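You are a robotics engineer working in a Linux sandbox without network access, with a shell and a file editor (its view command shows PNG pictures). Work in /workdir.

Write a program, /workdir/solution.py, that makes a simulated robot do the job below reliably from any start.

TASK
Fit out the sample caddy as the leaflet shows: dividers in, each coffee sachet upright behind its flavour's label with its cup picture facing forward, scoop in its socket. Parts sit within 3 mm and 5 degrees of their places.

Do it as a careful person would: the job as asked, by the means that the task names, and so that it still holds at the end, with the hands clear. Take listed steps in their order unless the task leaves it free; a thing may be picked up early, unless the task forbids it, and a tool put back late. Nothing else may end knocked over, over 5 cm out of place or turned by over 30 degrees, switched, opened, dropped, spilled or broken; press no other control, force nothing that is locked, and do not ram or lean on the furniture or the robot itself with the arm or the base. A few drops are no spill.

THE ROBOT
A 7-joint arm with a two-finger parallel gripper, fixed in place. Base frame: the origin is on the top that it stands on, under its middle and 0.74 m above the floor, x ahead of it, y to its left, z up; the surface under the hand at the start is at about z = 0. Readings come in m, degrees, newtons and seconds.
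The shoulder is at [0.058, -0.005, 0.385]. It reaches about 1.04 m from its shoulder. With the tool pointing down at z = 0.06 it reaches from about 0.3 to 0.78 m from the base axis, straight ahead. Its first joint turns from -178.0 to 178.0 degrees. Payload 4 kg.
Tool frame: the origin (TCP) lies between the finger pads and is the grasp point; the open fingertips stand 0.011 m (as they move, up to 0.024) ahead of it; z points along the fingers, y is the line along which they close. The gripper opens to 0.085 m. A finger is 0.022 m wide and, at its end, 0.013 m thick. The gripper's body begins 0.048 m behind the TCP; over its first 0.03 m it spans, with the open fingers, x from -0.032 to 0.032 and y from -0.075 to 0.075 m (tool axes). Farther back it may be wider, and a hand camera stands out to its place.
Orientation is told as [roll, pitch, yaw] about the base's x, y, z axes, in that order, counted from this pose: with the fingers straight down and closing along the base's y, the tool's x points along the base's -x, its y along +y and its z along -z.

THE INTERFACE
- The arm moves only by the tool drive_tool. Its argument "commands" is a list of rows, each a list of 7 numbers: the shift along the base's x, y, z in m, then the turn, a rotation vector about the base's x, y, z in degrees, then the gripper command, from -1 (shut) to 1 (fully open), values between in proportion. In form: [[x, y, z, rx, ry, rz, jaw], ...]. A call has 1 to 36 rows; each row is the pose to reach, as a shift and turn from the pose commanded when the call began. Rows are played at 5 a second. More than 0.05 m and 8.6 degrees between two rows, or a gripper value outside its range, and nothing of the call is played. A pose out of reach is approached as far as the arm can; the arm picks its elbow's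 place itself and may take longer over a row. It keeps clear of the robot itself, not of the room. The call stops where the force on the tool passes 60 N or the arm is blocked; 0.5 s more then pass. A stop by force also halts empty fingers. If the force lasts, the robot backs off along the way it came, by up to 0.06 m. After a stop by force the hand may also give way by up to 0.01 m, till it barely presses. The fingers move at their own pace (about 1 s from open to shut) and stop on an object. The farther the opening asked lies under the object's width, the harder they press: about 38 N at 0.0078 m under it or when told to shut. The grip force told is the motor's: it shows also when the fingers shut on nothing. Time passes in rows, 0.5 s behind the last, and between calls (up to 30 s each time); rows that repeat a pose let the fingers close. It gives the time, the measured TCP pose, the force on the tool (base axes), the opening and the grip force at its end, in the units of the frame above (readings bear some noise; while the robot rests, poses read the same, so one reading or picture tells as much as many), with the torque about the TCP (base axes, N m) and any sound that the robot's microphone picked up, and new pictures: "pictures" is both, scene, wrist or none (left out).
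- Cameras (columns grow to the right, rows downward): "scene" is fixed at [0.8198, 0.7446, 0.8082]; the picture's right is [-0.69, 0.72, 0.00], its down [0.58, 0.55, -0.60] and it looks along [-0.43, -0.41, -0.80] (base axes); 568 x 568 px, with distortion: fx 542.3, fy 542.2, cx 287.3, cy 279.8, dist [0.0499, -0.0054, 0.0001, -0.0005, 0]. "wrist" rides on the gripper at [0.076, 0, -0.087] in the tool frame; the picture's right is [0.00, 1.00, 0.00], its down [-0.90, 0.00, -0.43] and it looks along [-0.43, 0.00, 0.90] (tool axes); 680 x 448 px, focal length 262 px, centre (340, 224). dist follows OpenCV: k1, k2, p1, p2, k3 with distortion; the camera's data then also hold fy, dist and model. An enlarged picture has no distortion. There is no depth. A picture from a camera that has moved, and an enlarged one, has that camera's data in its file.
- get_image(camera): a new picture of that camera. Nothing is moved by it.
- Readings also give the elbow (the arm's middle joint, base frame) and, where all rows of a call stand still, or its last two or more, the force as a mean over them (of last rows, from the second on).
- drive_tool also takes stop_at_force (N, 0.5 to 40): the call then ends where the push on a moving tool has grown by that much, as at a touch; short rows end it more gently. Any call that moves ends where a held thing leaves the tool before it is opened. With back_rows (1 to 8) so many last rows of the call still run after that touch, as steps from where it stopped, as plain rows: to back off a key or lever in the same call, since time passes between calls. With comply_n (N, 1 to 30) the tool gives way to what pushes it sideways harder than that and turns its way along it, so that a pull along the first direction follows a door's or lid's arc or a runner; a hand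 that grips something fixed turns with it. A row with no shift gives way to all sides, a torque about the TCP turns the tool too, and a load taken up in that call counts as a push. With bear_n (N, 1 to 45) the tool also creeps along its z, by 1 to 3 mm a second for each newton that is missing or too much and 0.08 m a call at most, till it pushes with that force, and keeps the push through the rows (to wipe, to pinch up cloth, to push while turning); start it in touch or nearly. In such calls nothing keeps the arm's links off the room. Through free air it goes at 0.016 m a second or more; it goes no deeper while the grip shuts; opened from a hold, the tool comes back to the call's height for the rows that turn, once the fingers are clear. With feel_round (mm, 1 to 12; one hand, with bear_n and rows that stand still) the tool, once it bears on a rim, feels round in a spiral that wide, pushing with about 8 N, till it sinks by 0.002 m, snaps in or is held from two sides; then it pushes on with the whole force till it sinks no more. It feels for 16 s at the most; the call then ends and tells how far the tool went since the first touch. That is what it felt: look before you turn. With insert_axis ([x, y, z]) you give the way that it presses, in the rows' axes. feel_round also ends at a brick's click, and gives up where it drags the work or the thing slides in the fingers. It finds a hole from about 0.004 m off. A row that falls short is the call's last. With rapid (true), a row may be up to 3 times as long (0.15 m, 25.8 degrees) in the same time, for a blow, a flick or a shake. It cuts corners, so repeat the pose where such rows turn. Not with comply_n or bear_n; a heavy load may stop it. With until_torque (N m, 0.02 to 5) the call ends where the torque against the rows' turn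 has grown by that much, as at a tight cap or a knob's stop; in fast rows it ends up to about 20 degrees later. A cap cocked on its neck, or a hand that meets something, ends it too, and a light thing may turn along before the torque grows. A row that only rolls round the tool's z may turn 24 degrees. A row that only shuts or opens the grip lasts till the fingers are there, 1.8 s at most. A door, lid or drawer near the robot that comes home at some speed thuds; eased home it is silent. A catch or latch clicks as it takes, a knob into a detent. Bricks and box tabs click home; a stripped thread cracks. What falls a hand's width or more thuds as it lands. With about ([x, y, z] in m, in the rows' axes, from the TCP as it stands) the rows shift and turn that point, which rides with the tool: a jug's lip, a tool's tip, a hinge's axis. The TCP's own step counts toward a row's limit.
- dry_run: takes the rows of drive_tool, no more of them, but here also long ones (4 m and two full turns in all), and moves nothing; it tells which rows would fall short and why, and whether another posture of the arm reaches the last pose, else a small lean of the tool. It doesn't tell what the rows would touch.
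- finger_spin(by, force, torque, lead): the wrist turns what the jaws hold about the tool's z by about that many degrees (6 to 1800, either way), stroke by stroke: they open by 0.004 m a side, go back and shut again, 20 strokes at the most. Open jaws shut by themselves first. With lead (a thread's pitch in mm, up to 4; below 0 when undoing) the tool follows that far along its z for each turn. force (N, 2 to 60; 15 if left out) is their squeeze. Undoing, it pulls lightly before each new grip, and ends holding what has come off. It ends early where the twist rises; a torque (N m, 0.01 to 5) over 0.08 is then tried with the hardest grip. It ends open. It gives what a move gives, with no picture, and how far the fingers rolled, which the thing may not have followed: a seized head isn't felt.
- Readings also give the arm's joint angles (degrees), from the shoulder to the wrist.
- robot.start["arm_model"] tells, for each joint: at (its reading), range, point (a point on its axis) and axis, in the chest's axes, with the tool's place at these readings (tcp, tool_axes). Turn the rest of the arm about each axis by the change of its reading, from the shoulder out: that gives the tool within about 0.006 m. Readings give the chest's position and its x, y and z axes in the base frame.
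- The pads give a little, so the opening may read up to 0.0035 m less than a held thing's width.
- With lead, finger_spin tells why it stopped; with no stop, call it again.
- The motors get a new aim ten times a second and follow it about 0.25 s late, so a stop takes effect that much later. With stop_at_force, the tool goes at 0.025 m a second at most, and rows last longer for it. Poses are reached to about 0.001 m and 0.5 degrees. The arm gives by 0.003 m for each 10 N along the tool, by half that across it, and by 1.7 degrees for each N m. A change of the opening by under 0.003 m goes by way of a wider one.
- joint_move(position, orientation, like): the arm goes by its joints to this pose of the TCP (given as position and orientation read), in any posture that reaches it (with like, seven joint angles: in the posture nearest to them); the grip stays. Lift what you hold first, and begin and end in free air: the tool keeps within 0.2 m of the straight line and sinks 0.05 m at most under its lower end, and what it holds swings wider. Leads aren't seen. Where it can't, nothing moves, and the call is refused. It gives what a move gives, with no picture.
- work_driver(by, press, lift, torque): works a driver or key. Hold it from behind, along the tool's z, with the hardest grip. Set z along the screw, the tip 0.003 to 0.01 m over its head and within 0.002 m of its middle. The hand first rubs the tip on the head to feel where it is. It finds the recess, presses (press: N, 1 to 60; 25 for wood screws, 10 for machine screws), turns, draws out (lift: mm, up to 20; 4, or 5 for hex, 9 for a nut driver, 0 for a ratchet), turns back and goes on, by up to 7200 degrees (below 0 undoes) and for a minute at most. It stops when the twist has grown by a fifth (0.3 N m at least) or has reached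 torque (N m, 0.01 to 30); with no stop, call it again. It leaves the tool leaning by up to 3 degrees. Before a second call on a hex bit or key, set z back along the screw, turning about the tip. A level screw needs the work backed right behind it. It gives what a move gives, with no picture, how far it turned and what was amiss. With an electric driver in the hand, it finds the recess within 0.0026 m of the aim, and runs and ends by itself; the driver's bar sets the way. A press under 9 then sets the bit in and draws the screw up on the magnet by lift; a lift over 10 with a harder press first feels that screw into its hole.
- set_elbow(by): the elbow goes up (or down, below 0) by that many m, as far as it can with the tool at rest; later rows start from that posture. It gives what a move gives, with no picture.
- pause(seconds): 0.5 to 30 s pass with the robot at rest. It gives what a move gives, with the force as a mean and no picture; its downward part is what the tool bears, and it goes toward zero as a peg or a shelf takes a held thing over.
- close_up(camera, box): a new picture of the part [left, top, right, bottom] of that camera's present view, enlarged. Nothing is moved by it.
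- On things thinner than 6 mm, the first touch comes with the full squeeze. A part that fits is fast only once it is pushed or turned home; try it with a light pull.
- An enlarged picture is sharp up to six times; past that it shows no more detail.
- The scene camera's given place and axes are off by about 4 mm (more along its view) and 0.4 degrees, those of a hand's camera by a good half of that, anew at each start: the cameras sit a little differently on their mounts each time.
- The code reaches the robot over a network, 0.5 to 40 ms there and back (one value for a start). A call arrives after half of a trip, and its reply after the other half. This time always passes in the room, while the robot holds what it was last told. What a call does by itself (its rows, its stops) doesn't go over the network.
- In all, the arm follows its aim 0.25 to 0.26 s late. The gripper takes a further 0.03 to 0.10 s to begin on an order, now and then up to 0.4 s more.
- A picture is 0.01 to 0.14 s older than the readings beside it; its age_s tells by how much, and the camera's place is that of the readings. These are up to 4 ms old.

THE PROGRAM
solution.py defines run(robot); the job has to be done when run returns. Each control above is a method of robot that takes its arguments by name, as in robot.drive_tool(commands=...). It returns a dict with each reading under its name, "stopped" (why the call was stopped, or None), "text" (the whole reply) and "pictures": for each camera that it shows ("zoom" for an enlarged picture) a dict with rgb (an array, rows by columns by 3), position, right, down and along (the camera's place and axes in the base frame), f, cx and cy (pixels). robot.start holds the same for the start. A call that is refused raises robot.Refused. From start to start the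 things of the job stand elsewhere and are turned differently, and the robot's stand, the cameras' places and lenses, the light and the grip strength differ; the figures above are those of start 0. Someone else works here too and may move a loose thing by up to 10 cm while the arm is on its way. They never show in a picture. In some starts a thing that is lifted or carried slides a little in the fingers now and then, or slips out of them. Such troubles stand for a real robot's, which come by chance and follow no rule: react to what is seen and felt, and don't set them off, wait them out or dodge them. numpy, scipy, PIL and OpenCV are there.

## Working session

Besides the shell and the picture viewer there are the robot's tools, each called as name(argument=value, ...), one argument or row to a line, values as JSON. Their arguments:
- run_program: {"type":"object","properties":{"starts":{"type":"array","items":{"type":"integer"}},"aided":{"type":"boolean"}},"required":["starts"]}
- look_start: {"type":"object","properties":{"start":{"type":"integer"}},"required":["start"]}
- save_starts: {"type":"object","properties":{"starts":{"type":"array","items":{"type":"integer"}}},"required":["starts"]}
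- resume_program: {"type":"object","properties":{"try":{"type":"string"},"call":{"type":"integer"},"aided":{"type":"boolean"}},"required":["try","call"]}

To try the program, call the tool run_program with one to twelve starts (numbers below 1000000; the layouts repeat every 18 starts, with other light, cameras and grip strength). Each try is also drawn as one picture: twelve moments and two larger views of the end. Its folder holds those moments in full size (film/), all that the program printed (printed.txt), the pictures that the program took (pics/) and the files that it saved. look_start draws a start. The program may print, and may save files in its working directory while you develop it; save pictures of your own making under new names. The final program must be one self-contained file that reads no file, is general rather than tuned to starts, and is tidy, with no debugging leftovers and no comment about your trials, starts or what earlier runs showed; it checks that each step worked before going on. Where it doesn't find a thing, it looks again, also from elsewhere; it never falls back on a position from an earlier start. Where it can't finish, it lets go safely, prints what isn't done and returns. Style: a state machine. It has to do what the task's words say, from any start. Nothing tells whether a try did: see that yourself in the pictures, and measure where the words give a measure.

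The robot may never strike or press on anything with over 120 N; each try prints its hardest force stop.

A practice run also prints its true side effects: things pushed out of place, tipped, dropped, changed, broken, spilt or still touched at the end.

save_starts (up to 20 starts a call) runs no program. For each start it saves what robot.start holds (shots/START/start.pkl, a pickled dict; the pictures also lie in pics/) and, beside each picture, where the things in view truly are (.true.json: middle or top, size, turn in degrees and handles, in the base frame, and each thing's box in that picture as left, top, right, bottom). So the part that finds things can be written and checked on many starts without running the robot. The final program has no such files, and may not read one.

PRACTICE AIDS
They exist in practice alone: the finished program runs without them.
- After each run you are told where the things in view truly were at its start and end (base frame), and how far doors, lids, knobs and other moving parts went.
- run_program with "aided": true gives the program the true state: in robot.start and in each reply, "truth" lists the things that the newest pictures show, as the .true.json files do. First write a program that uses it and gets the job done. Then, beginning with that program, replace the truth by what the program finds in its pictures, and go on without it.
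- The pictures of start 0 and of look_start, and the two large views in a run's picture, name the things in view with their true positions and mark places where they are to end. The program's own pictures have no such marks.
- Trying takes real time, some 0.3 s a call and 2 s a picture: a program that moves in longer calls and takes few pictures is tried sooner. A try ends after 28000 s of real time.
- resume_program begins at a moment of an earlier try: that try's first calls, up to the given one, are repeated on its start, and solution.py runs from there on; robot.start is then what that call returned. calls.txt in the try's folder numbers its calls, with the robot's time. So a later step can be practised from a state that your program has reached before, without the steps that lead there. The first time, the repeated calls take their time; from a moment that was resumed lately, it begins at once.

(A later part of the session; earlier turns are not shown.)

```bash
cd /workdir && cat src/g_find.py src/h_plan.py
```

```text
# ---------------------------------------------------------------------------- finding things

WORKSPACE = grid(span(-300, 1000, 20), span(-1000, 1000, 20), [BOARD_TOP])


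def upright(T):
    return T[2, 2] > 0.94


def search(look, tone, anchor, clear, rest, places, views, turns):
    """Poses, and their scores, of a thing that rests on the mat with its anchor over one of the places.
    Only places are tried where the anchor has this tone and a ring of the radius clear hasn't."""
    rest = moved(rest, spot(rest, anchor) * [-1, -1, 0])
    centre = spot(rest, anchor)
    ring = centre + clear * turned(Z, np.arange(0, 360, 45))[:, :3, 0]
    likely = np.subtract(*(score(marks(tone, at), pose(places), views, 4) for at in (centre, ring)))
    best = np.argsort(-likely)[:12000 // len(turns) + 400]
    poses = (pose(places[best])[:, None] @ turned(Z, turns) @ rest).reshape(-1, 4, 4)
    return poses, score(look[::2], poses, views, 5)


def board_places(board, step, margin):
    half = BOARD_HALF + margin
    return apply(board, grid(span(-half[0], half[0], step), span(-half[1], half[1], step), [0]))


def fit_board(views):
    """How surely the pictures show the mat, and its pose. It has to take in the green, and its edges have to show."""
    def green(points, scale):
        return WORKSPACE[score(marks(MAT, points), pose(WORKSPACE), views, scale) > 0.2]

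    def taken_in(poses):
        return np.array([np.all(abs(apply(T, seen)[:, :2]) < BOARD_HALF + 10, axis=1).sum() for T in inverse(poses)])

    seen, middles = green((0, 0, 0), 4), green(grid([-60, 0, 60], [-60, 0, 60], [0]), 30)
    poses = (pose(middles[::1 + len(middles) // 500])[:, None] @ turned(Z, np.arange(0, 180, 6))).reshape(-1, 4, 4)
    counts = taken_in(poses)
    if not counts.any():
        return 0, None
    poses = poses[counts > 0.85 * counts.max()]
    poses = np.array([refine(BOARD_LOOK, T, views, (12, 12, 0, 0, 0, 3), (16, 8, 4))
                      for T in peaks(poses, score(BOARD_LOOK, poses, views, 24, 0.6) + 1e-9, 40, 4)])
    values = score(BOARD_LOOK, poses, views, 6, 0.6) * (taken_in(poses) / counts.max()) ** 6
    return values.max(), poses[values.argmax()]


def find_board(views):
    """The pose of the mat, or None. The light isn't known yet, so several colour balances are tried."""
    found = [(0.07, None)]
    for reddest in (-0.08, -0.14, -0.2):
        for view in views:
            view.balance(colour_gain([view], WORKSPACE, reddest))
        found.append(fit_board(views))
    return max(found, key=lambda pair: pair[0])[1]


def find_caddy(board, views):
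    """The caddy's pose to a few mm, or None."""
    found = search(CADDY_LOOK, WOOD, (146, 0, SOCKET_TOP), 30, np.eye(4), board_places(board, 4, 40), views,
                   np.arange(0, 360, 3))
    found = [refine(CADDY_LOOK, T @ turned(Z, turn), views, (5, 5, 0, 0, 0, 3), (5, 3))
             for T in peaks(*found, 20, 3) for turn in (0, 180)]
    values = score(CADDY_LOOK, np.array(found).reshape(-1, 4, 4), views, 3) if found else np.zeros(1)
    return found[values.argmax()] if values.max() > 0.1 else None


def rim_edges(caddy, view, reach):
    """Where the caddy's rim meets the mat in a view: its points, their pixels, their normals."""
    points, out = apply(caddy, CADDY_RIM[:, :3]), CADDY_RIM[:, 3:6] @ caddy[:3, :3].T
    pixel, ahead, outer = (np.stack(view.pixels(points + step)[:2], -1) for step in (0, np.cross(Z, out), out))
    normal = unit(ahead - pixel)[:, ::-1] * [1, -1]
    normal *= np.sign(dot(normal, outer - pixel))[:, None]
    steps = span(-1, 1, 0.04) * (reach * np.median(norm(outer - pixel)) + 3)
    u, v = np.moveaxis(pixel[:, None] + steps[:, None] * normal[:, None], -1, 0)
    redness = np.nan_to_num(view.colours(u, v) @ [1, -0.8, 0])
    fall = -gaussian_filter1d(redness, 0.8 / (steps[1] - steps[0]), axis=1, order=1)
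    sharp = np.maximum(fall - 0.6 * fall.max(axis=1, keepdims=True), 0) + 1e-9
    pixel = pixel + normal * (sharp @ steps / sharp.sum(axis=1))[:, None]
    inner, outer = (view.likeness(tone, *(pixel + side * normal).T) for tone, side in ((WOOD, -2), (MAT, 2.5)))
    clear = (inner > 0.5) & (outer > 0.5) & (dot(points - view.eye, out) > 0)
    return CADDY_RIM[clear, :3], pixel[clear], normal[clear]


def fit_rim(caddy, mount, views, free_mount):
    """Fit the caddy's pose to its rim in the pictures, and if asked the camera's place on the hand.
    Returns both and the number of rim points that agree."""
    doubt = np.array([3, 3, 1, *[1] * 3, *[0.1] * 3] if free_mount else [1, 1, 0.4])

    def poses(x):
        return caddy @ pose((*x[:2], 0), x[2] * Z), mount @ pose(x[3:6], x[6:]) if free_mount else mount

    def misfit(x):
        placed, mounted = poses(x)
        errors = [0.5 * x / doubt]
        for view, (points, pixel, normal) in zip(views, edges):
            u, v, _ = view.project(apply(inverse(view.told @ mounted) @ placed, points))
            errors.append(dot(np.column_stack([u, v]) - pixel, normal))
        return np.concatenate(errors)

    x = np.zeros(len(doubt))
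    for reach in (4, 2, 1):
        for view in views:
            view.place(poses(x)[1])
        edges = [rim_edges(poses(x)[0], view, reach) for view in views]
        x = least_squares(misfit, x, loss="cauchy", f_scale=0.3 * reach, max_nfev=20).x
    return *poses(x), np.count_nonzero(abs(misfit(x)[len(x):]) < 0.7)


def caddy_gone(caddy, views):
    """Whether the pictures show that the caddy's rim isn't there."""
    _, contrast, shown = np.ravel(evidence(CADDY_RIM, caddy[None], views, 3))
    return shown > 0.15 and contrast < 0.2


def read_labels(caddy, views):
    """The kind of sachet that belongs to each column, or None if the labels aren't clear."""
    def support(kind, x):
        label = marks(kind.tone, grid(x + span(-24, 24, 6), [-44.3], [22, 30, 38]), face=-Y)
        return score(label, caddy[None], views, 1)[0]

    table = np.array([[support(kind, x) for kind in SACHETS] for x in COLUMNS])
    order = table.argmax(axis=1)
    return [SACHETS[k] for k in order] if len(set(order)) == 3 and table.max(axis=1).min() > 0.15 else None


def distance_to(solid, T, points):
    """Signed distance from the points to the boxes of a thing at the pose T."""
    local = (points - spot(T)) @ T[:3, :3]
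    outside = [np.maximum(low - local, local - high) for low, high in solid]
    return np.min([norm(np.maximum(d, 0)) + np.minimum(d.max(axis=-1), 0) for d in outside], axis=0)


def find_parts(kind, places, views, standing, taken, count):
    """The likeliest poses of parts of this kind, away from the things in taken."""
    anchor = (0, 0, kind.height - (18 if kind.tone == WOOD and not standing else 6))
    turns = np.arange(0, 180 if kind.reversible and standing else 360, min(700 // kind.length, 15))
    for solid, T in taken:
        places = places[distance_to(solid, T, places + Z * (30 if standing else 3)) > 6]
    poses, values = map(np.concatenate, zip(*(search(kind.look, kind.tone, anchor, 45, rest, places, views, turns)
                                              for rest in kind.rests(standing))))
    found, anchors = [], spot(poses, anchor)
    while len(found) < count and values.max() > 0.01:
        best = values.argmax()
        starts = poses[best] @ turned(Z, [0, 180] if standing and not kind.reversible else [0])
        found.append(max((settle(kind, T, views, 4) for T in starts), key=lambda T: quality(kind, T, views)))
        values[(distance_to(kind.solid, found[-1], anchors) < 12) | (norm(anchors - anchors[best]) < 12)] = 0
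    return found


def quality(kind, T, views):
    """How surely the pictures show this part at T."""
    return score(kind.look, T[None], views, 2)[0] / kind.usual[0]


def settle(kind, T, views, reach):
    """The pose near T that fits the pictures best, for a part that stays on the mat."""
    turn, long = 100 / (max(kind.length, 50) - 20), (max(kind.length / 40, 1), 1, 1, 1, 1, 1)
    free = np.array((1, 1, 0, 0, 0, turn) if upright(T) else (1, 0, 1, 0, turn, 0))
    for spread, scales in ((reach, (4, 2)), (reach / 4, (2, 1))):
        T = refine(kind.look, T, views, spread * free * long, scales)
    return polish(kind.look, T, views, free * (2.5, 1.5, 1.5, 1.5, 1.5, 1.5))


def sits(kind, seat, views):
    """Whether the pictures show such a part within 3 mm of this seat in the caddy, and the right way round."""
    near = seat @ pose(grid(span(-3, 3, 1.5), span(-3, 3, 0.6), [0]))
    right, wrong = (score(kind.crest, near @ turned(Z, turn), views, 1.5).max() for turn in (0, 180))
    return right > 0.45 * kind.usual[1] and (kind.reversible or right > wrong)


def overlap(part, other):
    return distance_to(other.kind.solid, other.pose, apply(part.pose, part.kind.body)).clip(-1, 4).mean() < 3.3


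def surest(guesses, wanted):
    """The best of the rated parts: no more of a kind than wanted, and no two in one place."""
    found = []
    for value, part in sorted(guesses, key=lambda guess: -guess[0]):
        room = wanted[part.kind] - sum(other.kind is part.kind for _, other in found)
        if value > 0.4 and room and not any(overlap(part, other) for _, other in found):
            found.append((value, part))
    return found


def find_loose(wanted, board, caddy, views):
    """Parts of the wanted kinds (a Counter). Those not surely seen standing are also sought lying."""
    guesses = []
    for standing, margin in ((True, 0), (False, 30)):
        for group in ([LONG], SACHETS, [SHORT], [SCOOP]):
            sure = [part for value, part in surest(guesses, wanted) if value > 0.65]
            taken = [(CADDY_SOLID, caddy)] + [(part.kind.solid, part.pose) for part in sure]
            for kind, count in (wanted - Counter(part.kind for part in sure)).items():
                if kind in group:
                    guesses += [(quality(kind, T, views), Part(kind, T)) for T in
                                find_parts(kind, board_places(board, 3, margin), views, standing, taken, count + 2)]
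    return [part for _, part in surest(guesses, wanted)]


def open_mat(board, views, parts):
    """A map of the board in cells of 2 mm: the distance to whatever covers the mat, these parts aside."""
    places = board_places(board, 2, 0).reshape(-1, int(np.ceil(BOARD_HALF[1])) + 1, 3)
    seen = [np.nan_to_num(view.likeness(MAT, *view.pixels(places)[:2])) for view in views]
    known = np.ones(places.shape[:2], np.uint8)
    known[2:-2, 2:-2] = 0
    for corners in (lump for part in parts for lump in part.lumps()):
        cells = (apply(inverse(board), corners)[:, :2] + BOARD_HALF) / 2
        cv2.fillConvexPoly(known, cv2.convexHull(np.int32(cells[:, ::-1].round())), 1)
    bare = (np.max(seen, axis=0) > 0.5) | cv2.dilate(known, np.ones((3, 3)))
    return 2 * cv2.distanceTransform(bare, cv2.DIST_L2, 5) - 1


# ---------------------------------------------------------------------------- planning

STAND = [((-110, -140, 0), (135, 225, 100)), ((-105, 120, 0), (-15, 210, 900)), ((5, -55, 0), (115, 55, 450))]


def hand_points(opening):
    """Points on the outside of the fingers, the gripper, the camera and the wrist."""
    half, tip = opening / 2, tip_reach(opening)
    ring = turned(Z, np.arange(0, 360, 30))[:, :3, 0]
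    finger = np.vstack([grid(span(-11, 11, 5.5), [half, half + 7], [tip]),
                        grid([-11, 0, 11], [half, half + 13], tip - np.array([6, 14, 22, 30])),
                        grid(span(-19, 19, 10), span(half + 4, half + 34, 10), [tip - 44]),
                        grid([-19, 19], [half + 19, half + 34], tip - np.array([53, 62]))])
    return np.vstack([finger, finger * [1, -1, 1], grid(span(-32, 32, 16), span(-75, 75, 13), [-48]),
                      grid([-32, 32], span(-75, 75, 19), [-63, -78]),
                      grid([58, 80, 100], [-22, 0, 22], [-120, -72]), grid([-68, 110], [-48, 0, 48], [-145, -185]),
                      *(48 * ring - back * Z for back in (105, 145, 210, 280, 350))])


class Room:
    """What is in the arm's way."""

    def __init__(self, board, mat=None, caddy=None, parts=()):
        self.board, self.mat = board, mat
        self.things = [(part.kind.solid, part.pose) for part in parts]
        if caddy is not None:
            self.things.append((CADDY_WALLS, caddy))
        self.front_known = caddy is not None

    def clearance(self, poses, points):
        """For each pose, how near the points come to anything. The leaflet leans back behind the board,
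        and beside the board there may be things lying on the table."""
        if len(poses) > 300:
            return np.concatenate([self.clearance(half, points) for half in np.array_split(poses, 2)])
        points = apply(poses, points)
        x, y, z = np.moveaxis((points - spot(self.board)) @ self.board[:3, :3], -1, 0)
        back = y if self.front_known else abs(y)
        leaflet = np.maximum((170 + 0.55 * z - back) / 1.14, z - 275)
        beside = np.maximum(np.minimum(BOARD_HALF[0] + 60 - abs(x), BOARD_HALF[1] + 90 - abs(y)), z - 90)
        gaps = np.min([leaflet, beside, z + 4, distance_to(STAND, np.eye(4), points)], axis=0)
        if self.mat is not None:
            cell = [np.int32(w / 2 + size / 2).clip(0, size - 1) for w, size in zip((x, y), self.mat.shape)]
            gaps = np.minimum(gaps, np.maximum(self.mat[cell[0], cell[1]], z - CLUTTER))
        for solid, T in self.things:
            near = (z < 150) & (norm(points - spot(T)) < 25 + norm(np.array(solid)).max())
            gaps[near] = np.minimum(gaps[near], distance_to(solid, T, points[near]))
        return gaps.min(axis=-1)

    def places_for(self, arm, kind, rest):
        """Poses all round for a part that rests like this, on the widest stretches of bare mat in easy reach."""
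        places = board_places(self.board, 10, -50)
        x, y = np.int32((apply(inverse(self.board), places)[:, :2] + BOARD_HALF) / 2).T
        width = np.min([self.mat[x, y], *(distance_to(*thing, places + 9 * Z) for thing in self.things)], axis=0)
        ease = np.minimum(width, 70) - abs(norm(places - arm.shoulder) - 640) / 8
        rest = moved(rest, spot(rest, kind.height / 2 * Z) * [-1, -1, 0])
        middles = peaks(pose(places), ease + 100, 70, 4)
        poses = (middles[:, None] @ turned(Z, np.arange(0, 360, 30)) @ rest).reshape(-1, 4, 4)
        on_board = (abs(apply(inverse(self.board) @ poses, kind.body)[..., :2]) < BOARD_HALF - 15).all(axis=(1, 2))
        return poses[on_board & (self.clearance(moved(poses, 10 * Z), kind.body) > 8)]


@dataclass
class Grasps:
    """Ways to grip a part."""
    tools: np.ndarray       # the tool's poses in the part's frame
    costs: np.ndarray
    opening: float
    width: float


@dataclass
class Plan:
    """How to take a part and where to put it."""
    part: Part
    grasp: np.ndarray
    opening: float
    width: float
    target: np.ndarray      # the part's pose at the end
    cost: float
    final: bool = False     # whether the target is its seat


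def pinches(kind):
    """Grasps across the thickness, at the top of a standing part."""
    yaw, lean = grid([0, 180], span(-45, 45, 3)).T
    tools = tool_pose((0, 0, 0), yaw, lean)
    ahead, slant = tools[:, :3, 2], np.radians(abs(lean))[:, None]
    if kind is SCOOP:
        return Grasps(moved(tools, BOWL + 9 * Y - 8 * ahead), abs(lean) / 2, 36, 18)
    # A sachet is held by its flat seal only: the wedge below it would squeeze out.
    bite = (9.5 - 11 * np.sin(slant)) / np.cos(slant) if kind in SACHETS else 10
    tools = moved(tools, (kind.height - 8) * Z + (bite - tip_reach(0)) * ahead)
    return Grasps(tools, abs(lean) / 2, 24, min(kind.size[1], 4))


def spans(part, heights, skews, opening, width, graze=0):
    """Grasps across the width of a lying part at these heights of it, with the fingertips well down beside it."""
    up, tip = np.sign(part.pose[2, 1]), tip_reach(width)
    height, skew, yaw, lean = grid(heights, skews, [-90, 90], span(-60, 60, 7.5)).T
    touch = np.outer(11 * np.clip(lean / 45, -1, 1), X) + tip * Z
    tools = pose(np.outer(height, Z), -90 * up * X) @ tool_pose((0, 0, 0), yaw + skew, lean) @ pose(-touch)
    lowest = (up * apply(tools, grid([-11, 11], [0], [tip]))[..., 1]).min(axis=1)
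    depth = np.minimum(apply(part.pose, np.outer(height, Z))[:, 2] - BOARD_TOP, 9)
    tools = moved(tools, np.outer(-up * (lowest + depth), Y))
    free = distance_to(part.kind.solid, np.eye(4), apply(tools, hand_points(width + 2))).min(axis=1) > -graze
    costs = abs(lean) / 4 + abs(skew) / 8 + abs(height - part.kind.height / 2) / 8
    return Grasps(tools[free], costs[free], opening, width)


def grips(part, standing_up):
    """The sets of grasps for a part, the surest first."""
    if upright(part.pose):
        return [pinches(part.kind)]
    if part.kind is not SCOOP:
        return [spans(part, (24, 34, 44), [0], 85, part.kind.length)] if part.kind.length < 80 else []
    by_handle = spans(part, span(6, 60, 3), [0], 22, 10)
    return [by_handle] if standing_up else [by_handle, spans(part, BOWL[2:], span(-40, 40, 10), 50, 36, graze=7)]


def hardship(arm, room, tools, opening):
    """The cost of working at these tool poses: infinite where the arm can't, or where it would touch."""
    strain = np.max([arm.strain(T) for T in (tools, moved(tools, 70 * Z), tools @ pose(-35 * Z))], axis=0)
    cost = np.full(strain.shape, np.inf)
    able = (strain < 1) & (tools[..., 2, 2] < -0.45)
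    if able.any():
        gap = np.min([room.clearance(tools[able] @ pose(-back * Z), hand_points(opening)) for back in (0, 18)], axis=0)
        cost[able] = np.where(gap > 0, 60 * strain[able] + 5 * np.maximum(4 - gap, 0), np.inf)
    return cost


def plans(arm, room, part, grasps, targets):
    """The best way to bring the part to each target that allows one, the cheapest first."""
    if not len(grasps.tools) or not len(targets):
        return []
    cost = grasps.costs + hardship(arm, room, part.pose @ grasps.tools, grasps.opening)
    tools, cost = grasps.tools[np.isfinite(cost)], cost[np.isfinite(cost)]
    if not len(tools):
        return []
    puts = targets[:, None] @ tools
    rolls = [arm.posture(T, 0)[3] for T in (part.pose @ tools, puts)]
    drop = part.kind.drop * upright(targets[0])
    cost = cost + hardship(arm, room, moved(puts, drop * Z), min(grasps.width + 10, 85))
    cost += (abs(rolls[0] - arm.joints[6]) + abs(rolls[1] - rolls[0])) / 40
    found = [Plan(part, tools[costs.argmin()], grasps.opening, grasps.width, target, costs.min())
             for target, costs in zip(targets, cost) if costs.min() < np.inf]
    return sorted(found, key=lambda plan: plan.cost)


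def viewpoint(arm, room, eyes, subject, yaws=range(0, 360, 15)):
    """An easy tool pose with the camera at or near one of the eyes, the first if it can be,
    and the subject in clear view."""
    options = grid(range(len(eyes)), [-40, 0, 40], [-40, 0, 40], [0, 30, 60], yaws, [-30, -20, -10, 0, 10])
    eye, offset, yaw, lean = options[:, 0].astype(int), options[:, 1:4], options[:, 4], options[:, 5]
    tools = tool_pose((0, 0, 0), yaw, lean)
    tools = moved(tools, np.asarray(eyes)[eye] + offset - spot(tools @ CAMERA))
    rays = apply(inverse(tools @ CAMERA), subject)
    across, down = np.degrees(np.arctan2(np.moveaxis(rays[..., :2], -1, 0), rays[..., 2]))
    cost = np.mean((across / 15) ** 2 + ((down + 14) / 5) ** 2, axis=1) + norm(offset * [1, 1, 0.4]) / 3
    cost += 12 * eye + 100 * arm.strain(tools) + abs(arm.posture(tools, arm.swivel)[3] - arm.joints[6]) / 15
    best = np.argsort(cost)[:300]
    gap = room.clearance(tools[best], hand_points(arm.opening))
    return tools[best[np.argmin(cost[best] + 10 * np.maximum(15 - gap, 0))]]


def journey(arm, room, goal, points):
    """Poses from here to the goal: up, across as low as is clear, and down."""
    options = []
    for height in span(min(arm.at[2], goal[2, 3]), 400, 20):
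        start, end = (moved(T, max(height - T[2, 3], 0) * Z) for T in (arm.pose, goal))
        across = arm.route(start, end)
        gap = room.clearance(np.concatenate([[start], arm.route(start, end, 15)]), points).min()
        legs = [arm.route(arm.pose, start), across, arm.route(end, goal)]
        options.append((min(gap, 12), -height, [T for leg, moves in zip(legs, (
            height > arm.at[2], True, height > goal[2, 3])) if moves for T in leg]))
        if gap >= 12:
            break
    return max(options, key=lambda option: option[:2])[2]
```

```bash
cd /workdir && cat z_dev.py dev.py t_check.py sum.sh dev.sh build.sh; cat /tmp/b.py; ls runs
```

```text
import pickle, time as _time, traceback
def run(robot):
    np.set_printoptions(suppress=True, precision=1, linewidth=200)
    log=open('log.txt','w'); shots=[]; last={'r':robot.start,'n':0,'truth':robot.start.get('truth')}
    def P(*x): print(*x,file=log,flush=True)
    class Spy:
        start=robot.start; Refused=robot.Refused
        def __getattr__(s,name):
            def call(**k):
                r=getattr(robot,name)(**k); last['n']+=1
                if 'position' in r: last['r']=r
                if r.get('pictures'): last['truth']=r.get('truth')
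                if (r.get('stopped') and 'stop_at_force' not in k) or 'out of reach' in r['text'] or name=='joint_move' or r.get('sound'): P('    !',name,last['n'],r.get('stopped'),r.get('sound'),r['text'][:150] if 'out of reach' in r['text'] else '',np.array(r['joint angles']))
                return r
            return call
    f=Fitter(Spy()); G=globals(); now={'s':None}
    def rel(B,T): E=inverse(B)@T; return np.r_[spot(E),heading(E[:3,0]),angle_between(T[:3,2],Z)]
    def true(kind,T):
        c=spot(T,(0,3*(kind is SCOOP),kind.height/2)); l=[t for t in last['truth'] or [] if kind.name in t['name']]
        if not l: return ''
        t=min(l,key=lambda t:norm(1000*np.array(t['centre'])-c)); return 'true-est',(1000*np.array(t['centre'])-c)@T[:3,:3],round(float(wrap(t['yaw']-heading(T[:3,0]),180 if kind.reversible else 360)),1),t['tilt']
    pic=f.picture
    def picture():
        v=pic(); shots.append(dict(n=last['n'],state=now['s'],width=f.arm.width,tool=f.arm.pose,truth=last['truth'],job=f.jobs.index(f.job) if f.job else None,part=f.plan and (f.plan.part.kind.name,f.plan.part.pose),hold=f.hold,done=[j.done for j in f.jobs])); return v
    f.picture=picture
    low=f.lower
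    def lower(target,*legs):
        h=low(target,*legs)
        P('      low',rel(f.plan.target,f.arm.pose@inverse(f.hold))[:3],'aim',(target-spot(f.plan.target))[:2]@f.plan.target[:2,:2],'tq',np.array(last['r']['torque'])@f.plan.target[:3,:3]*10,'' if f.holding() else 'LOST')
        return h
    f.lower=lower
    state=State.LOCATE
    try:
        while state is not State.DONE:
            now['s']=state.name; t=_time.process_time(); before=f.plan and f.plan.part.pose; new=getattr(f,state.name.lower())(); x=[]
            if state is State.MEASURE and f.caddy is not None: x=[rel(f.board,f.caddy),spot(f.mount),turn_of(f.mount)*10]
            if state is State.TAKE_STOCK: x=['|%s %s %.1f'%(p.kind.name[:3],rel(f.board,p.pose).round().astype(int).tolist(),quality(p.kind,p.pose,f.views)) for p in f.loose]
            if state is State.CHOOSE and f.job: x=[f.job.kind.name,f.job.where]+([] if not f.plan or f.plan.final else ['detour',rel(f.board,f.plan.target)])
            if state is State.AIM and f.plan: p=f.plan.part; x=[rel(f.board,p.pose),'moved',rel(before,p.pose)[[0,1,3]],*true(p.kind,p.pose),'lean',round(angle_between((p.pose@f.plan.grasp)[:3,2],-Z)),'cost',round(f.plan.cost)]
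            if state in (State.GRASP,State.CARRY): x=['w %.1f'%f.arm.width,np.array(f.arm.joints).round()]
            if state is State.CHECK: x=true(f.job.kind,f.caddy@f.job.seat)
            P('%s>%s #%d t%.0f cpu%.0f'%(state.name,new.name,last['n'],last['r']['time'],_time.process_time()-t),*x); state=new
        if 'truth' in robot.start and f.jobs:
            now['s']='END'; f.look([spot(f.caddy,(0,-60,300))],[spot(f.caddy,(0,0,50))]); t=last['truth']+robot.get_image(camera='scene')['truth']
            cad=[x for x in t if 'sample caddy' in x['name']][0]; C=pose(1000*np.array(cad['centre']))@turned(Z,cad['yaw'])@pose((-16,0,-26)); out=[]
            for j in f.jobs:
                T=C@j.seat; c=spot(T,(0,3*(j.kind is SCOOP),j.kind.height/2)); l=[x for x in t if j.kind.name in x['name']]
                if not l: out.append('MISSING '+j.kind.name); continue
                x=min(l,key=lambda x:norm(1000*np.array(x['centre'])-c)); e=norm(1000*np.array(x['centre'])-c); a=max(abs(wrap(x['yaw']-heading(T[:3,0]),180 if j.kind.reversible else 360)),x['tilt'])
                out.append('%s%.1f/%.0f'%('BAD-' if e>3 or a>5 else '',e,a))
            P('FINAL',*out,'rss',__import__('resource').getrusage(0).ru_maxrss//1000,'caddy',rel(f.board,C))
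    except Exception:
        P(traceback.format_exc()); raise
    finally:
        pickle.dump(dict(shots=shots,board=f.board,caddy=f.caddy,mount=f.mount,mat=f.mat,gain=f.gain),open('dev.pkl','wb'))
import glob,pickle,json,time,sys
from PIL import Image
from mont import mont
def use(*fs):
    for f in fs: exec(compile(open(f'src/{f}.py').read(),f,'exec'),globals())
use('a_geo','c_view','d_match','e_arm','f_shapes','g_find')
np.set_printoptions(suppress=True,precision=2,linewidth=170)
def picture(f):
    c=json.load(open(f.replace('.png','.json'))); c['rgb']=np.array(Image.open(f).convert('RGB')); return c
def wrist(f,width=85):
    c=picture(f); T=View(c).told@inverse(CAMERA)
    return View(c).without([apply(T,l) for l in hand_outline(width)])
def survey(run):
    B=np.load(run+'/board.npy')@pose((0,0,8)); vs=[wrist(f) for f in sorted(glob.glob(run+'/pics/*wrist.png'))[1:]]
    return B,vs
def shown(v):
    im=np.clip(v.rgb*v.gain,0,255); im[v.clear==0]=im[v.clear==0]*.6+[60,0,60]; return im.astype('u1')
SACH=[(-205,110,4,0),(-205,55,5,0),(-205,0,6,0),(-205,-55,4,180),(-205,-110,5,0),(215,55,6,0),(215,0,5,180),(215,-55,4,0),(215,-110,6,0)]
def rel(B,T): E=inverse(B)@T; return np.r_[spot(E),heading(E[:3,0])]
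def prepared(r):
    B,vs=survey(r); g=colour_gain(vs,board_places(B,10,-5))
    for v in vs: v.balance(g)
    C=find_caddy(B,vs[:6]); C,m,n=fit_rim(C,np.eye(4),vs,True)
    for v in vs: v.place(m)
    return B,vs,C,m,n
def truths(B,r):
    t=[(LONG,pose((0,y,0))) for y in (65,115)]+[(SHORT,pose((-305,y,0),90*Z)) for y in (70,-70)]+[(SACHETS[f-4],pose((x,y,0),a*Z)) for x,y,f,a in SACH]
    if int(r.split('start')[1])%18 not in (5,11): t.append((SCOOP,pose((310,-50,0))))
    return [(k,B@T) for k,T in t]
def outside_caddy(C,P,m=0):
    L=apply(inverse(C),P); return (abs(L[:,0])>121+m)|(abs(L[:,1])>44+m)
use('h_plan')
KINDS={k.name:k for k in [LONG,SHORT,SCOOP,*SACHETS]}
def load(run):
    d=pickle.load(open(f'runs/{run}/dev.pkl','rb')); fs=sorted(glob.glob(f'runs/{run}/pics/*wrist.png'))[1:]
    assert len(fs)==len(d['shots']),(len(fs),len(d['shots']))
    for s,f in zip(d['shots'],fs): s['file']=f
    return d
def view_of(d,s):
    v=View(picture(s['file'])).without([apply(s['tool'],l) for l in hand_outline(s['width'])]); v.place(d['mount']); v.balance(d['gain']); return v
def overlay(v,look,T,size=200,zoom=2):
    P=apply(T,look[:,:3]); u,w,_=v.pixels(P); cx,cy=np.clip(u.mean(),size/2,680-size/2),np.clip(w.mean(),size/2,448-size/2); x0,y0=int(cx-size/2),int(cy-size/2)
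    im=cv2.resize(shown(v)[y0:y0+size,x0:x0+size],None,fx=zoom,fy=zoom,interpolation=cv2.INTER_CUBIC)
    for a,b in zip(u,w): cv2.circle(im,(int((a-x0+.5)*zoom),int((b-y0+.5)*zoom)),1,(255,0,0),-1)
    return im
def true_pose(t,kind):
    T=turned(Z,t['yaw']); return pose(1000*np.array(t['centre'])-spot(T,(0,3*(kind is SCOOP),kind.height/2)))@T
def fitter(start,B,C,m=None):
    use('i_task'); d=pickle.load(open(f'shots/{start}/start.pkl','rb')); f=Fitter(type('R',(),{'start':d})()); f.board,f.caddy,f.jobs=B,C,leaflet_steps(SACHETS); return f
exec(open('/workdir/dev.py').read())
RUNS=['016_start38','016_start40','016_start39','016_start42','015_start5','015_start11','014_start1','014_start12','014_start14']+['022_start%d'%i for i in (43,44,45,46,49,53)]
def cases(runs=RUNS):
    for rn in runs:
        d=load(rn); st=int(rn.split('start')[1]); f=fitter(st%18,d['board'],d['caddy']); f.mount=d['mount']; seen=set()
        for s in d['shots']:
            if s['state']=='CHECK' and s['job'] not in seen:
                seen.add(s['job'])
                for j,dn in zip(f.jobs,s['done']): j.done=dn
                j=f.jobs[s['job']]; k=j.kind; v=view_of(d,s); seat=d['caddy']@j.seat
                t=min([t for t in s['truth'] if k.name in t['name']],key=lambda t:norm(1000*np.array(t['centre'])-spot(seat,(0,0,k.height/2))))
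                yield rn,f,s,j,v,seat,true_pose(t,k)
#!/bin/bash
# usage: sum.sh NNN -> one digest per start
for d in /workdir/runs/$1_start*; do l=$d/log.txt; echo "== $(basename $d) surveys $(grep -c 'SURVEY>' $l) lows $(grep -c ' low ' $l) press $(grep -c 'PRESS>' $l) $(tail -2 $l | grep -o 'DONE.*')"; cat $d/printed.txt; grep -h "FINAL\|  ! \|LOST\|Traceback\|>SURVEY\|>PUT_BACK\|Error" $l | grep -v "LOCATE>SURVEY #1 " | cut -c1-170; done
cd /workdir; ./build.sh src/[a-i]_*.py ${1:-z_dev.py}
#!/bin/bash
# usage: build.sh files... -> solution.py
cat "$@" > /workdir/solution.py && python3 -m py_compile /workdir/solution.py && wc -l /workdir/solution.py
src=open('/tmp/a.py').read()
exec(src.split('res={}')[0])
loaded={}; ims=[]
for rn,f,s,j,v,seat,P in cases(RUNS[-6:]):
    k=j.kind
    if k not in SACHETS: continue
    near=seat@pose(grid(span(-4,4,1),span(-4,4,.6),[0])); T=near[score(k.crest,near,[v],1.5).argmax()]; T=polish(k.crest,T,[v],(2.5,1.5,0,0,0,3))
    e=(inverse(seat)@T)[0,3]; T=T@pose(-e*X)
    d=loaded.setdefault(rn,None) or load(rn); loaded[rn]=d
    a=[x for x in d['shots'] if x['state']=='AIM' and x['n']<s['n']][-1]; va=view_of(d,a); Ta=settle(k,a['part'][1],[va],2)
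    ref=va.colours(*va.pixels(apply(Ta,face()))[:2]); p,q=by_print(T,v,ref.sum(-1))
    if q<0.75:
        print(rn,s['job'],k.name,'q%.2f'%q,spot(inverse(Ta),va.eye).round(),spot(inverse(T),v.eye).round())
        cur=v.colours(*v.pixels(apply(T,face()))[:2])
        ims.append(cv2.resize(np.uint8(np.nan_to_num(np.vstack([c.reshape(63,17,3).transpose(1,0,2)[::-1] for c in (ref,cur)])).clip(0,255)),(252,204),interpolation=cv2.INTER_CUBIC))
ims=(ims+[ims[0]*0]*10)[:10]
Image.fromarray(np.vstack([np.hstack(ims[:5]),np.hstack(ims[5:])])).save('/tmp/o.png')
002_start1
003_start0
005_start0
006_start0
007_start0
008_start0
009_start1
009_start11
009_start12
009_start14
009_start2
009_start3
009_start5
009_start7
010_start12
010_start30
011_start0
011_start1
011_start11
011_start14
011_start2
011_start3
011_start32
011_start5
012_start0
013_start0
014_start1
014_start12
014_start14
014_start2
015_start11
015_start5
016_start38
016_start39
016_start40
016_start42
016_start43
016_start44
016_start45
016_start46
016_start49
016_start51
016_start52
016_start53
017_start38
018_start38
019_start38
020_start38
022_start43
022_start44
022_start45
022_start46
022_start49
022_start53
```

View /workdir/start0/pics/000_scene.png

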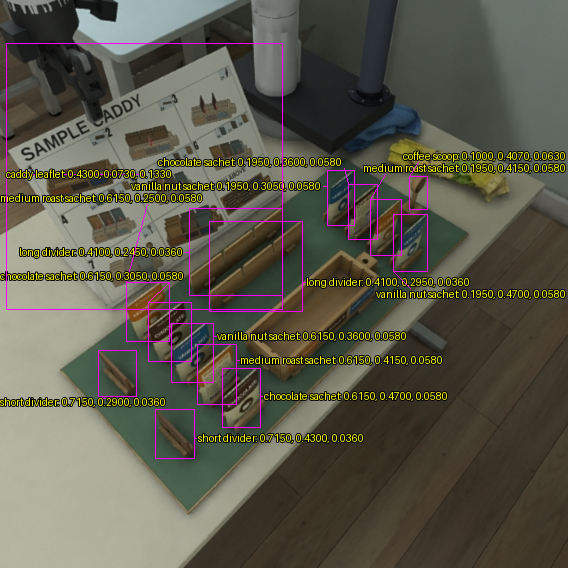

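```bash
cd /workdir && cat /tmp/a.py; cat runs/022_start53/log.txt | cut -c1-200 | head -220
```

```text
exec(open('/workdir/t_check.py').read())
def peak(s,v,f=0.3):
    w=np.maximum(v-v.max()+f*np.ptp(v),0); w*=abs(s-s[v.argmax()])<1.6; return w@s/w.sum()
def by_edges(T,v,lo,h,cap):
    s=span(-5,5,0.25); P=grid([-34,34],[0],span(lo,99,1)); out=np.sign(P[:,:1])*X
    a,b=(np.log(v.colours(*v.pixels(apply(T,P+out*d+s[:,None,None]*X))[:2])+20) for d in (-h,h))
    return peak(s,np.nanmean(np.minimum(norm(a-b),cap),axis=1))
def face():
    P=grid(span(-31,31,1),[-1],span(64,96,2)); P[:,1]*=np.interp(P[:,2],(20,58,86),(8.8,5.8,.8))*np.sqrt(1-(P[:,0]/35)**2); return P
def by_print(T,v,ref):
    s=span(-5,5,0.25); P=face(); best=[]
    for dy in (-.6,-.3,0,.3,.6):
        a=v.colours(*v.pixels(apply(T,P+dy*Y+s[:,None,None]*X))[:2]).sum(-1); a=np.nan_to_num(a-np.nanmean(a,1)[:,None]); best.append(unit(a)@unit(np.nan_to_num(ref-np.nanmean(ref))))
    best=np.max(best,0); return peak(s,best),best.max()
res={}; loaded={}
for rn,f,s,j,v,seat,P in cases():
    k=j.kind
    if k not in SACHETS: continue
    near=seat@pose(grid(span(-4,4,1),span(-4,4,.6),[0])); T=near[score(k.crest,near,[v],1.5).argmax()]; T=polish(k.crest,T,[v],(2.5,1.5,0,0,0,3))
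    e=(inverse(seat)@T)[0,3]; T=T@pose(-e*X)
    d=loaded.setdefault(rn,None) or load(rn); loaded[rn]=d
    a=[x for x in d['shots'] if x['state']=='AIM' and x['n']<s['n']][-1]; va=view_of(d,a); Ta=settle(k,a['part'][1],[va],2)
    ref=va.colours(*va.pixels(apply(Ta,face()))[:2]).sum(-1); front=spot(inverse(Ta),va.eye)[1]<0
    x=(inverse(seat)@P)[0,3]; p,q=by_print(T,v,ref)
    res.setdefault(rn,[]).append([x-e,x-by_edges(T,v,66,.7,.5),x-by_edges(T,v,80,.7,.5),x-by_edges(T,v,60,.5,.3),x-by_edges(T,v,66,1,1),x-p if front else np.nan,q])
A=[]
for rn,r in res.items():
    r=np.array(r); r[:,:6]-=np.nanmedian(r[:,:6]); A.append(r)
A=np.vstack(A); print(len(A),'sd',np.nanstd(A,0),'max',np.nanmax(abs(A),0),'n>1.2',(abs(A)>1.2).sum(0),'nan',np.isnan(A).sum(0),np.percentile(A[:,6],[0,5,20,50]))
LOCATE>SURVEY #1 t0 cpu4
SURVEY>MEASURE #18 t22 cpu1
MEASURE>TAKE_STOCK #24 t42 cpu10 [-10.2 -75.7   0.   -0.2   0. ] [ 0.7  1.2 -7.9] [-1.5 -0.5 -0.6]
TAKE_STOCK>CHOOSE #24 t42 cpu29 |van [-210, 0, 0, 0, 0] 2.1 |cho [211, -2, 0, 180, 0] 1.9 |van [210, 53, 0, 0, 0] 1.8 |cho [-209, 55, 0, 0, 0] 1.4 |van [210, -112, 0, 0, 0] 1.4 |med [-210, -55, 0, 180
CHOOSE>AIM #24 t42 cpu0 long divider back grooves
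AIM>GRASP #26 t75 cpu0 [-4.7 64.1  0.  -0.2  0. ] moved [ 0.1 -0.4 -0. ] true-est [-1.1 -0.2  0. ] -0.1 0 lean 0 cost 2
GRASP>CARRY #30 t83 cpu0 w 3.9 [ 71.  52.  14.  96. -21.  34.  46.]
CARRY>INSERT #32 t86 cpu0 w 3.9 [ 59.  49.  17.  79. -16.  54.  52.]
      low [ 0.5  0.2 46. ] aim [-0. -0.] tq [ 0.   0.3 -0.1] 
      low [-0.5 -0.4  6.7] aim [-0. -0.] tq [ 0.1  0.1 -0.2] 
INSERT>RELEASE #44 t102 cpu0
RELEASE>PRESS #46 t105 cpu0
PRESS>CHECK #49 t109 cpu0
CHECK>CHOOSE #51 t113 cpu0 true-est [-1.2 -0.3  0. ] -0.1 0
CHOOSE>AIM #51 t113 cpu0 long divider front grooves
AIM>GRASP #53 t115 cpu0 [ -4.3 113.8   0.   -0.1   0. ] moved [ 0.3 -0.8 -0. ] true-est [-1.3  0.1  0. ] -0.1 0 lean 0 cost 2
GRASP>CARRY #57 t124 cpu0 w 3.8 [ 75.  51.  12. 100. -18.  31.  38.]
CARRY>INSERT #59 t127 cpu0 w 3.8 [ 55.  51.  14.  76. -13.  55.  51.]
      low [ 0.3 -0.6 40.1] aim [-0.3 -0.3] tq [ 0.2 -0.   0.3] 
      low [0.2 0.3 1. ] aim [-0.3 -0.3] tq [-0.1  0.1  0. ] 
INSERT>RELEASE #70 t144 cpu0
RELEASE>CHECK #72 t146 cpu0
CHECK>CHOOSE #74 t150 cpu0 true-est [-0.3  0.7  0. ] -0.1 0
CHOOSE>AIM #74 t150 cpu0 short divider left slots
AIM>GRASP #76 t154 cpu0 [-309.9   70.6    0.   -90.2    0. ] moved [-0.2  0.5  0.3] true-est [ 0.3 -0.9  0. ] -0.0 0 lean 21 cost 13
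GRASP>CARRY #80 t163 cpu0 w 3.9 [ 35.  49.  19. 122. -36.  37.  14.]
CARRY>INSERT #82 t167 cpu0 w 3.9 [ 49.  60.  24.  62. -32.  82. -22.]
      low [ 1.  -0.1 42.2] aim [ 1.1 -0.2] tq [0.1 0.2 0.1] 
      low [ 1.1 -0.7 14.6] aim [ 1.1 -0.2] tq [-0.4  0.6  0.4] 
INSERT>RELEASE #92 t181 cpu0
RELEASE>PRESS #94 t184 cpu0
PRESS>CHECK #97 t188 cpu0
CHECK>CHOOSE #99 t192 cpu0 true-est [-1.3  0.3  0. ] -0.1 2
CHOOSE>AIM #99 t192 cpu0 short divider right slots
AIM>GRASP #101 t197 cpu0 [-311.   -70.     0.   -90.4    0. ] moved [ 0.4 -0.6 -0.8] true-est [-0.3 -0.4  0. ] 0.2 0 lean 15 cost 14
GRASP>CARRY #105 t205 cpu0 w 3.9 [ 31.  53.  22. 102. -29.  47.   9.]
CARRY>INSERT #107 t209 cpu0 w 3.9 [ 54.  63.  23.  52. -31.  81. -33.]
      low [ 0.4  0.  14.2] aim [ 0.6 -0.2] tq [ 0.   0.2 -0.2] 
INSERT>RELEASE #113 t217 cpu0
RELEASE>PRESS #115 t219 cpu0
PRESS>CHECK #118 t224 cpu0
CHECK>CHOOSE #120 t227 cpu0 true-est [0.6 0.3 0. ] -0.1 0
CHOOSE>AIM #120 t227 cpu0 medium roast sachet back row
AIM>GRASP #122 t232 cpu1 [-210.   -54.9   -0.   179.6    0. ] moved [ 0.   0.1 -0.1] true-est [1.4 0.2 0. ] 0.1 0 lean 0 cost 6
GRASP>CARRY #126 t240 cpu0 w 2.2 [ 36.  41.   4. 110.  -5.  29.  62.]
CARRY>INSERT #129 t247 cpu0 w 2.2 [  77.   48.   54.   93.  -42.   62. -101.]
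      low [-0.5  0.2 -0.2] aim [-0.  -0.4] tq [0.  0.1 0.4] 
INSERT>RELEASE #136 t257 cpu0
RELEASE>CHECK #138 t260 cpu0
CHECK>CHOOSE #140 t262 cpu0 true-est [ 0.8 -0.2  0. ] -0.1 0
CHOOSE>AIM #140 t262 cpu0 chocolate sachet back row
AIM>GRASP #142 t265 cpu0 [-210.4 -110.2    0.    -0.     0. ] moved [-0.1  0.   0.3] true-est [-1.2  0.  -0. ] -0.2 0 lean 0 cost 3
GRASP>CARRY #146 t272 cpu0 w 2.3 [ 59.  53.  47. 102. -52.  49. -76.]
CARRY>INSERT #148 t276 cpu0 w 2.3 [  78.   53.   54.   80.  -44.   68. -110.]
      low [-1.1 -1.1  0.2] aim [-0.3 -0.3] tq [0.1 0.2 0. ] 
INSERT>RELEASE #155 t286 cpu0
RELEASE>CHECK #157 t288 cpu0
CHECK>CHOOSE #159 t291 cpu0 true-est [-2.2 -1.3  0. ] -0.1 0
CHOOSE>AIM #159 t291 cpu0 vanilla nut sachet back row
AIM>GRASP #161 t294 cpu1 [210.1  53.    0.   -0.1   0. ] moved [ 0.2 -0.5  0.4] true-est [-1. -0.  0.] -0.1 0 lean 6 cost 5
GRASP>CARRY #165 t302 cpu0 w 2.2 [ 74.  66.  15.  50. -18.  60.  31.]
CARRY>INSERT #167 t305 cpu0 w 2.2 [ 60.  48.  13.  72. -16.  57.  46.]
      low [-0.3 -1.2  0.6] aim [-0.1  0. ] tq [ 0.4  0.3 -0.2] 
INSERT>RELEASE #174 t317 cpu0
RELEASE>CHECK #176 t319 cpu0
CHECK>CHOOSE #178 t322 cpu0 true-est [-1.2 -0.4  0. ] -0.1 0
CHOOSE>AIM #178 t322 cpu0 medium roast sachet middle row
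AIM>GRASP #180 t325 cpu1 [-209.5  109.1    0.    -0.1    0. ] moved [-0.  -1.2 -0.3] true-est [-1.1  0.7  0. ] -0.2 0 lean 12 cost 12
GRASP>CARRY #184 t334 cpu0 w 2.3 [ 70.  38.  17. 124.  -8.  29.  42.]
CARRY>INSERT #186 t338 cpu0 w 2.3 [60. 47. 20. 77. -7. 67. 49.]
      low [ 0.1 -1.4  0. ] aim [ 0.7 -0.4] tq [-0.2  0.1 -0.4] 
INSERT>RELEASE #193 t348 cpu0
RELEASE>CHECK #195 t350 cpu0
CHECK>CHOOSE #197 t353 cpu0 true-est [-1.3 -1.2  0. ] -0.1 0
CHOOSE>AIM #197 t353 cpu0 chocolate sachet middle row
AIM>GRASP #199 t355 cpu1 [-209.7   54.5    0.    -0.1    0. ] moved [-0.4 -0.6 -0. ] true-est [-1.2  0.3 -0. ] -0.1 0 lean 9 cost 10
GRASP>CARRY #203 t364 cpu0 w 2.6 [ 61.  39.  16. 120.  -8.  29.  50.]
CARRY>INSERT #205 t368 cpu0 w 2.6 [ 61.  52.  20.  64. -10.  72.  45.]
      low [-0.2  0.1  3.9] aim [ 0.  -0.4] tq [-0.1  0.   0. ] 
INSERT>RELEASE #212 t378 cpu0
RELEASE>CHECK #214 t380 cpu0
CHECK>CHOOSE #216 t383 cpu0 true-est [-1.3  0.7  0. ] -0.1 0
CHOOSE>AIM #216 t383 cpu0 vanilla nut sachet middle row
AIM>GRASP #218 t385 cpu0 [-210.1   -0.5    0.    -0.2    0. ] moved [-0.2 -0.6  0.1] true-est [-1.   0.4  0. ] -0.1 0 lean 6 cost 9
GRASP>CARRY #222 t394 cpu0 w 2.2 [ 51.  40.  13. 116.  -8.  29.  57.]
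CARRY>INSERT #224 t398 cpu0 w 2.2 [ 61.  59.  15.  48. -10.  79.  40.]
      low [ 0.  -1.3  0. ] aim [ 0.  -0.2] tq [ 0.2 -0.4 -0.2] 
INSERT>RELEASE #231 t408 cpu0
RELEASE>CHECK #233 t410 cpu0
CHECK>CHOOSE #235 t413 cpu0 true-est [-1.3 -1.4  0. ] -0.1 0
CHOOSE>AIM #235 t413 cpu0 medium roast sachet front row
AIM>GRASP #237 t415 cpu1 [209.6 -56.9   0.   -0.2   0. ] moved [-0.6 -0.2  0.2] true-est [-1.  -0.1 -0. ] -0.1 0 lean 15 cost 15
GRASP>CARRY #241 t422 cpu0 w 2.5 [ 61.  67.   8.  49. -19.  53.  42.]
CARRY>INSERT #243 t427 cpu0 w 2.5 [ 37.  38.   4.  95. -23.  41.  73.]
      low [ 0.8 -0.  61.5] aim [ 0.3 -0.5] tq [-0.1 -0.4  0.6] 
      low [ 1.3 -0.5 61.7] aim [ 0.3 -0.5] tq [-0.  -0.3  0.3] 
      low [ 2.5  0.9 61.8] aim [ 1.9 -0.5] tq [-0.2 -0.2  0.3] 
      low [-1.2 -1.3  7.8] aim [-1.3 -0.5] tq [0.1 0.3 0. ] 
INSERT>RELEASE #259 t446 cpu0
RELEASE>CHECK #261 t448 cpu0
CHECK>CHOOSE #263 t452 cpu0 true-est [-0.3 -1.2  0. ] -0.1 0
CHOOSE>AIM #263 t452 cpu0 chocolate sachet front row
AIM>GRASP #265 t455 cpu1 [210.2  -1.6   0.  179.7   0. ] moved [ 0.4 -0.2  0.1] true-est [ 1.3  0.4 -0. ] 0.0 0 lean 9 cost 15
GRASP>CARRY #269 t463 cpu0 w 2.2 [ 66.  67.   7.  47. -12.  58.  32.]
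CARRY>INSERT #272 t472 cpu0 w 2.2 [  69.   59.   47.   60.  -32.   80. -120.]
      low [ 2.4 -1.1  0.3] aim [ 0.6 -0.2] tq [ 0.4 -0.4  0. ] 
INSERT>RELEASE #279 t482 cpu0
RELEASE>CHECK #281 t484 cpu0
CHECK>CHOOSE #283 t487 cpu0 true-est [ 3.7 -1.3  0. ] -0.1 0
CHOOSE>AIM #283 t487 cpu0 vanilla nut sachet front row
AIM>GRASP #285 t490 cpu1 [ 209.5 -111.8    0.    -0.2    0. ] moved [-0.  -0.2 -0.3] true-est [-1.  -0.2  0. ] -0.1 0 lean 21 cost 24
GRASP>CARRY #289 t500 cpu0 w 2.5 [  62.   70.   28.   47.  -48.   56. -120.]
CARRY>SURVEY #292 t504 cpu0 w 10.5 [  63.   63.   31.   50.  -48.   62. -121.]
SURVEY>MEASURE #309 t526 cpu2
MEASURE>TAKE_STOCK #315 t546 cpu10 [ -5.5 -75.    0.    0.2   0. ] [ 0.7  1.2 -7.9] [-1.5 -0.5 -0.6]
TAKE_STOCK>CHOOSE #315 t546 cpu9 |van [215, -110, 0, 1, 0] 1.5 |sco [309, -50, 0, 1, 0] 0.9
CHOOSE>AIM #315 t546 cpu0 vanilla nut sachet front row
AIM>GRASP #317 t559 cpu1 [ 214.  -110.1    0.     0.5    0. ] moved [-0.5 -0.1 -0.1] true-est [-0.3 -0.1 -0. ] 0.4 0 lean 18 cost 74
GRASP>CARRY #321 t568 cpu0 w 2.2 [  68.   77.   56.   41.  -71.   70. -120.]
CARRY>INSERT #323 t572 cpu0 w 2.2 [ 74.  58.  59.  76. -68.  70. -96.]
      low [-1.4  0.2 55.9] aim [0. 0.] tq [ 0.3  0.3 -0.1] 
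      low [-0.3 -0.3 55.6] aim [0. 0.] tq [-0.2  0.1  0.3] 
      low [ 1.7  1.1 -0. ] aim [1.6 0. ] tq [-0.1  0.3  0. ] 
INSERT>RELEASE #338 t591 cpu0
RELEASE>CHECK #340 t593 cpu0
CHECK>CHOOSE #342 t596 cpu0 true-est [1.2 0.8 0. ] -0.2 0
CHOOSE>AIM #342 t596 cpu0 scoop socket
AIM>GRASP #344 t600 cpu1 [308.7 -50.1   0.   -0.    0. ] moved [-0.3 -0.4 -0.8] true-est [-0.8 -0.2  0.5] -0.0 0 lean 27 cost 78
GRASP>CARRY #348 t608 cpu0 w 17.8 [ 66.  75.  24.  37. -46.  51.  49.]
CARRY>INSERT #350 t611 cpu0 w 17.8 [ 59.  51.  18.  78. -50.  42.  76.]
      low [-0.2  1.5 36.3] aim [0. 0.] tq [0.3 0.2 0. ] 
      low [-0.8 -0.7  0.4] aim [0. 0.] tq [-0.  -0.4 -0.1] 
INSERT>RELEASE #361 t626 cpu0
RELEASE>CHECK #363 t629 cpu0
CHECK>CHOOSE #365 t631 cpu0 true-est [-1.7  0.6  0.5] 0.8 0
CHOOSE>LEAVE #365 t631 cpu0
LEAVE>DONE #366 t633 cpu0
FINAL 1.0/0 1.0/0 0.0/1 0.0/3 1.4/0 1.4/0 1.0/0 1.4/0 1.4/0 1.4/0 1.0/0 BAD-3.2/0 2.2/0 1.5/1 rss 286 caddy [ -6.2 -74.9   0.   -0.1   0. ]
```

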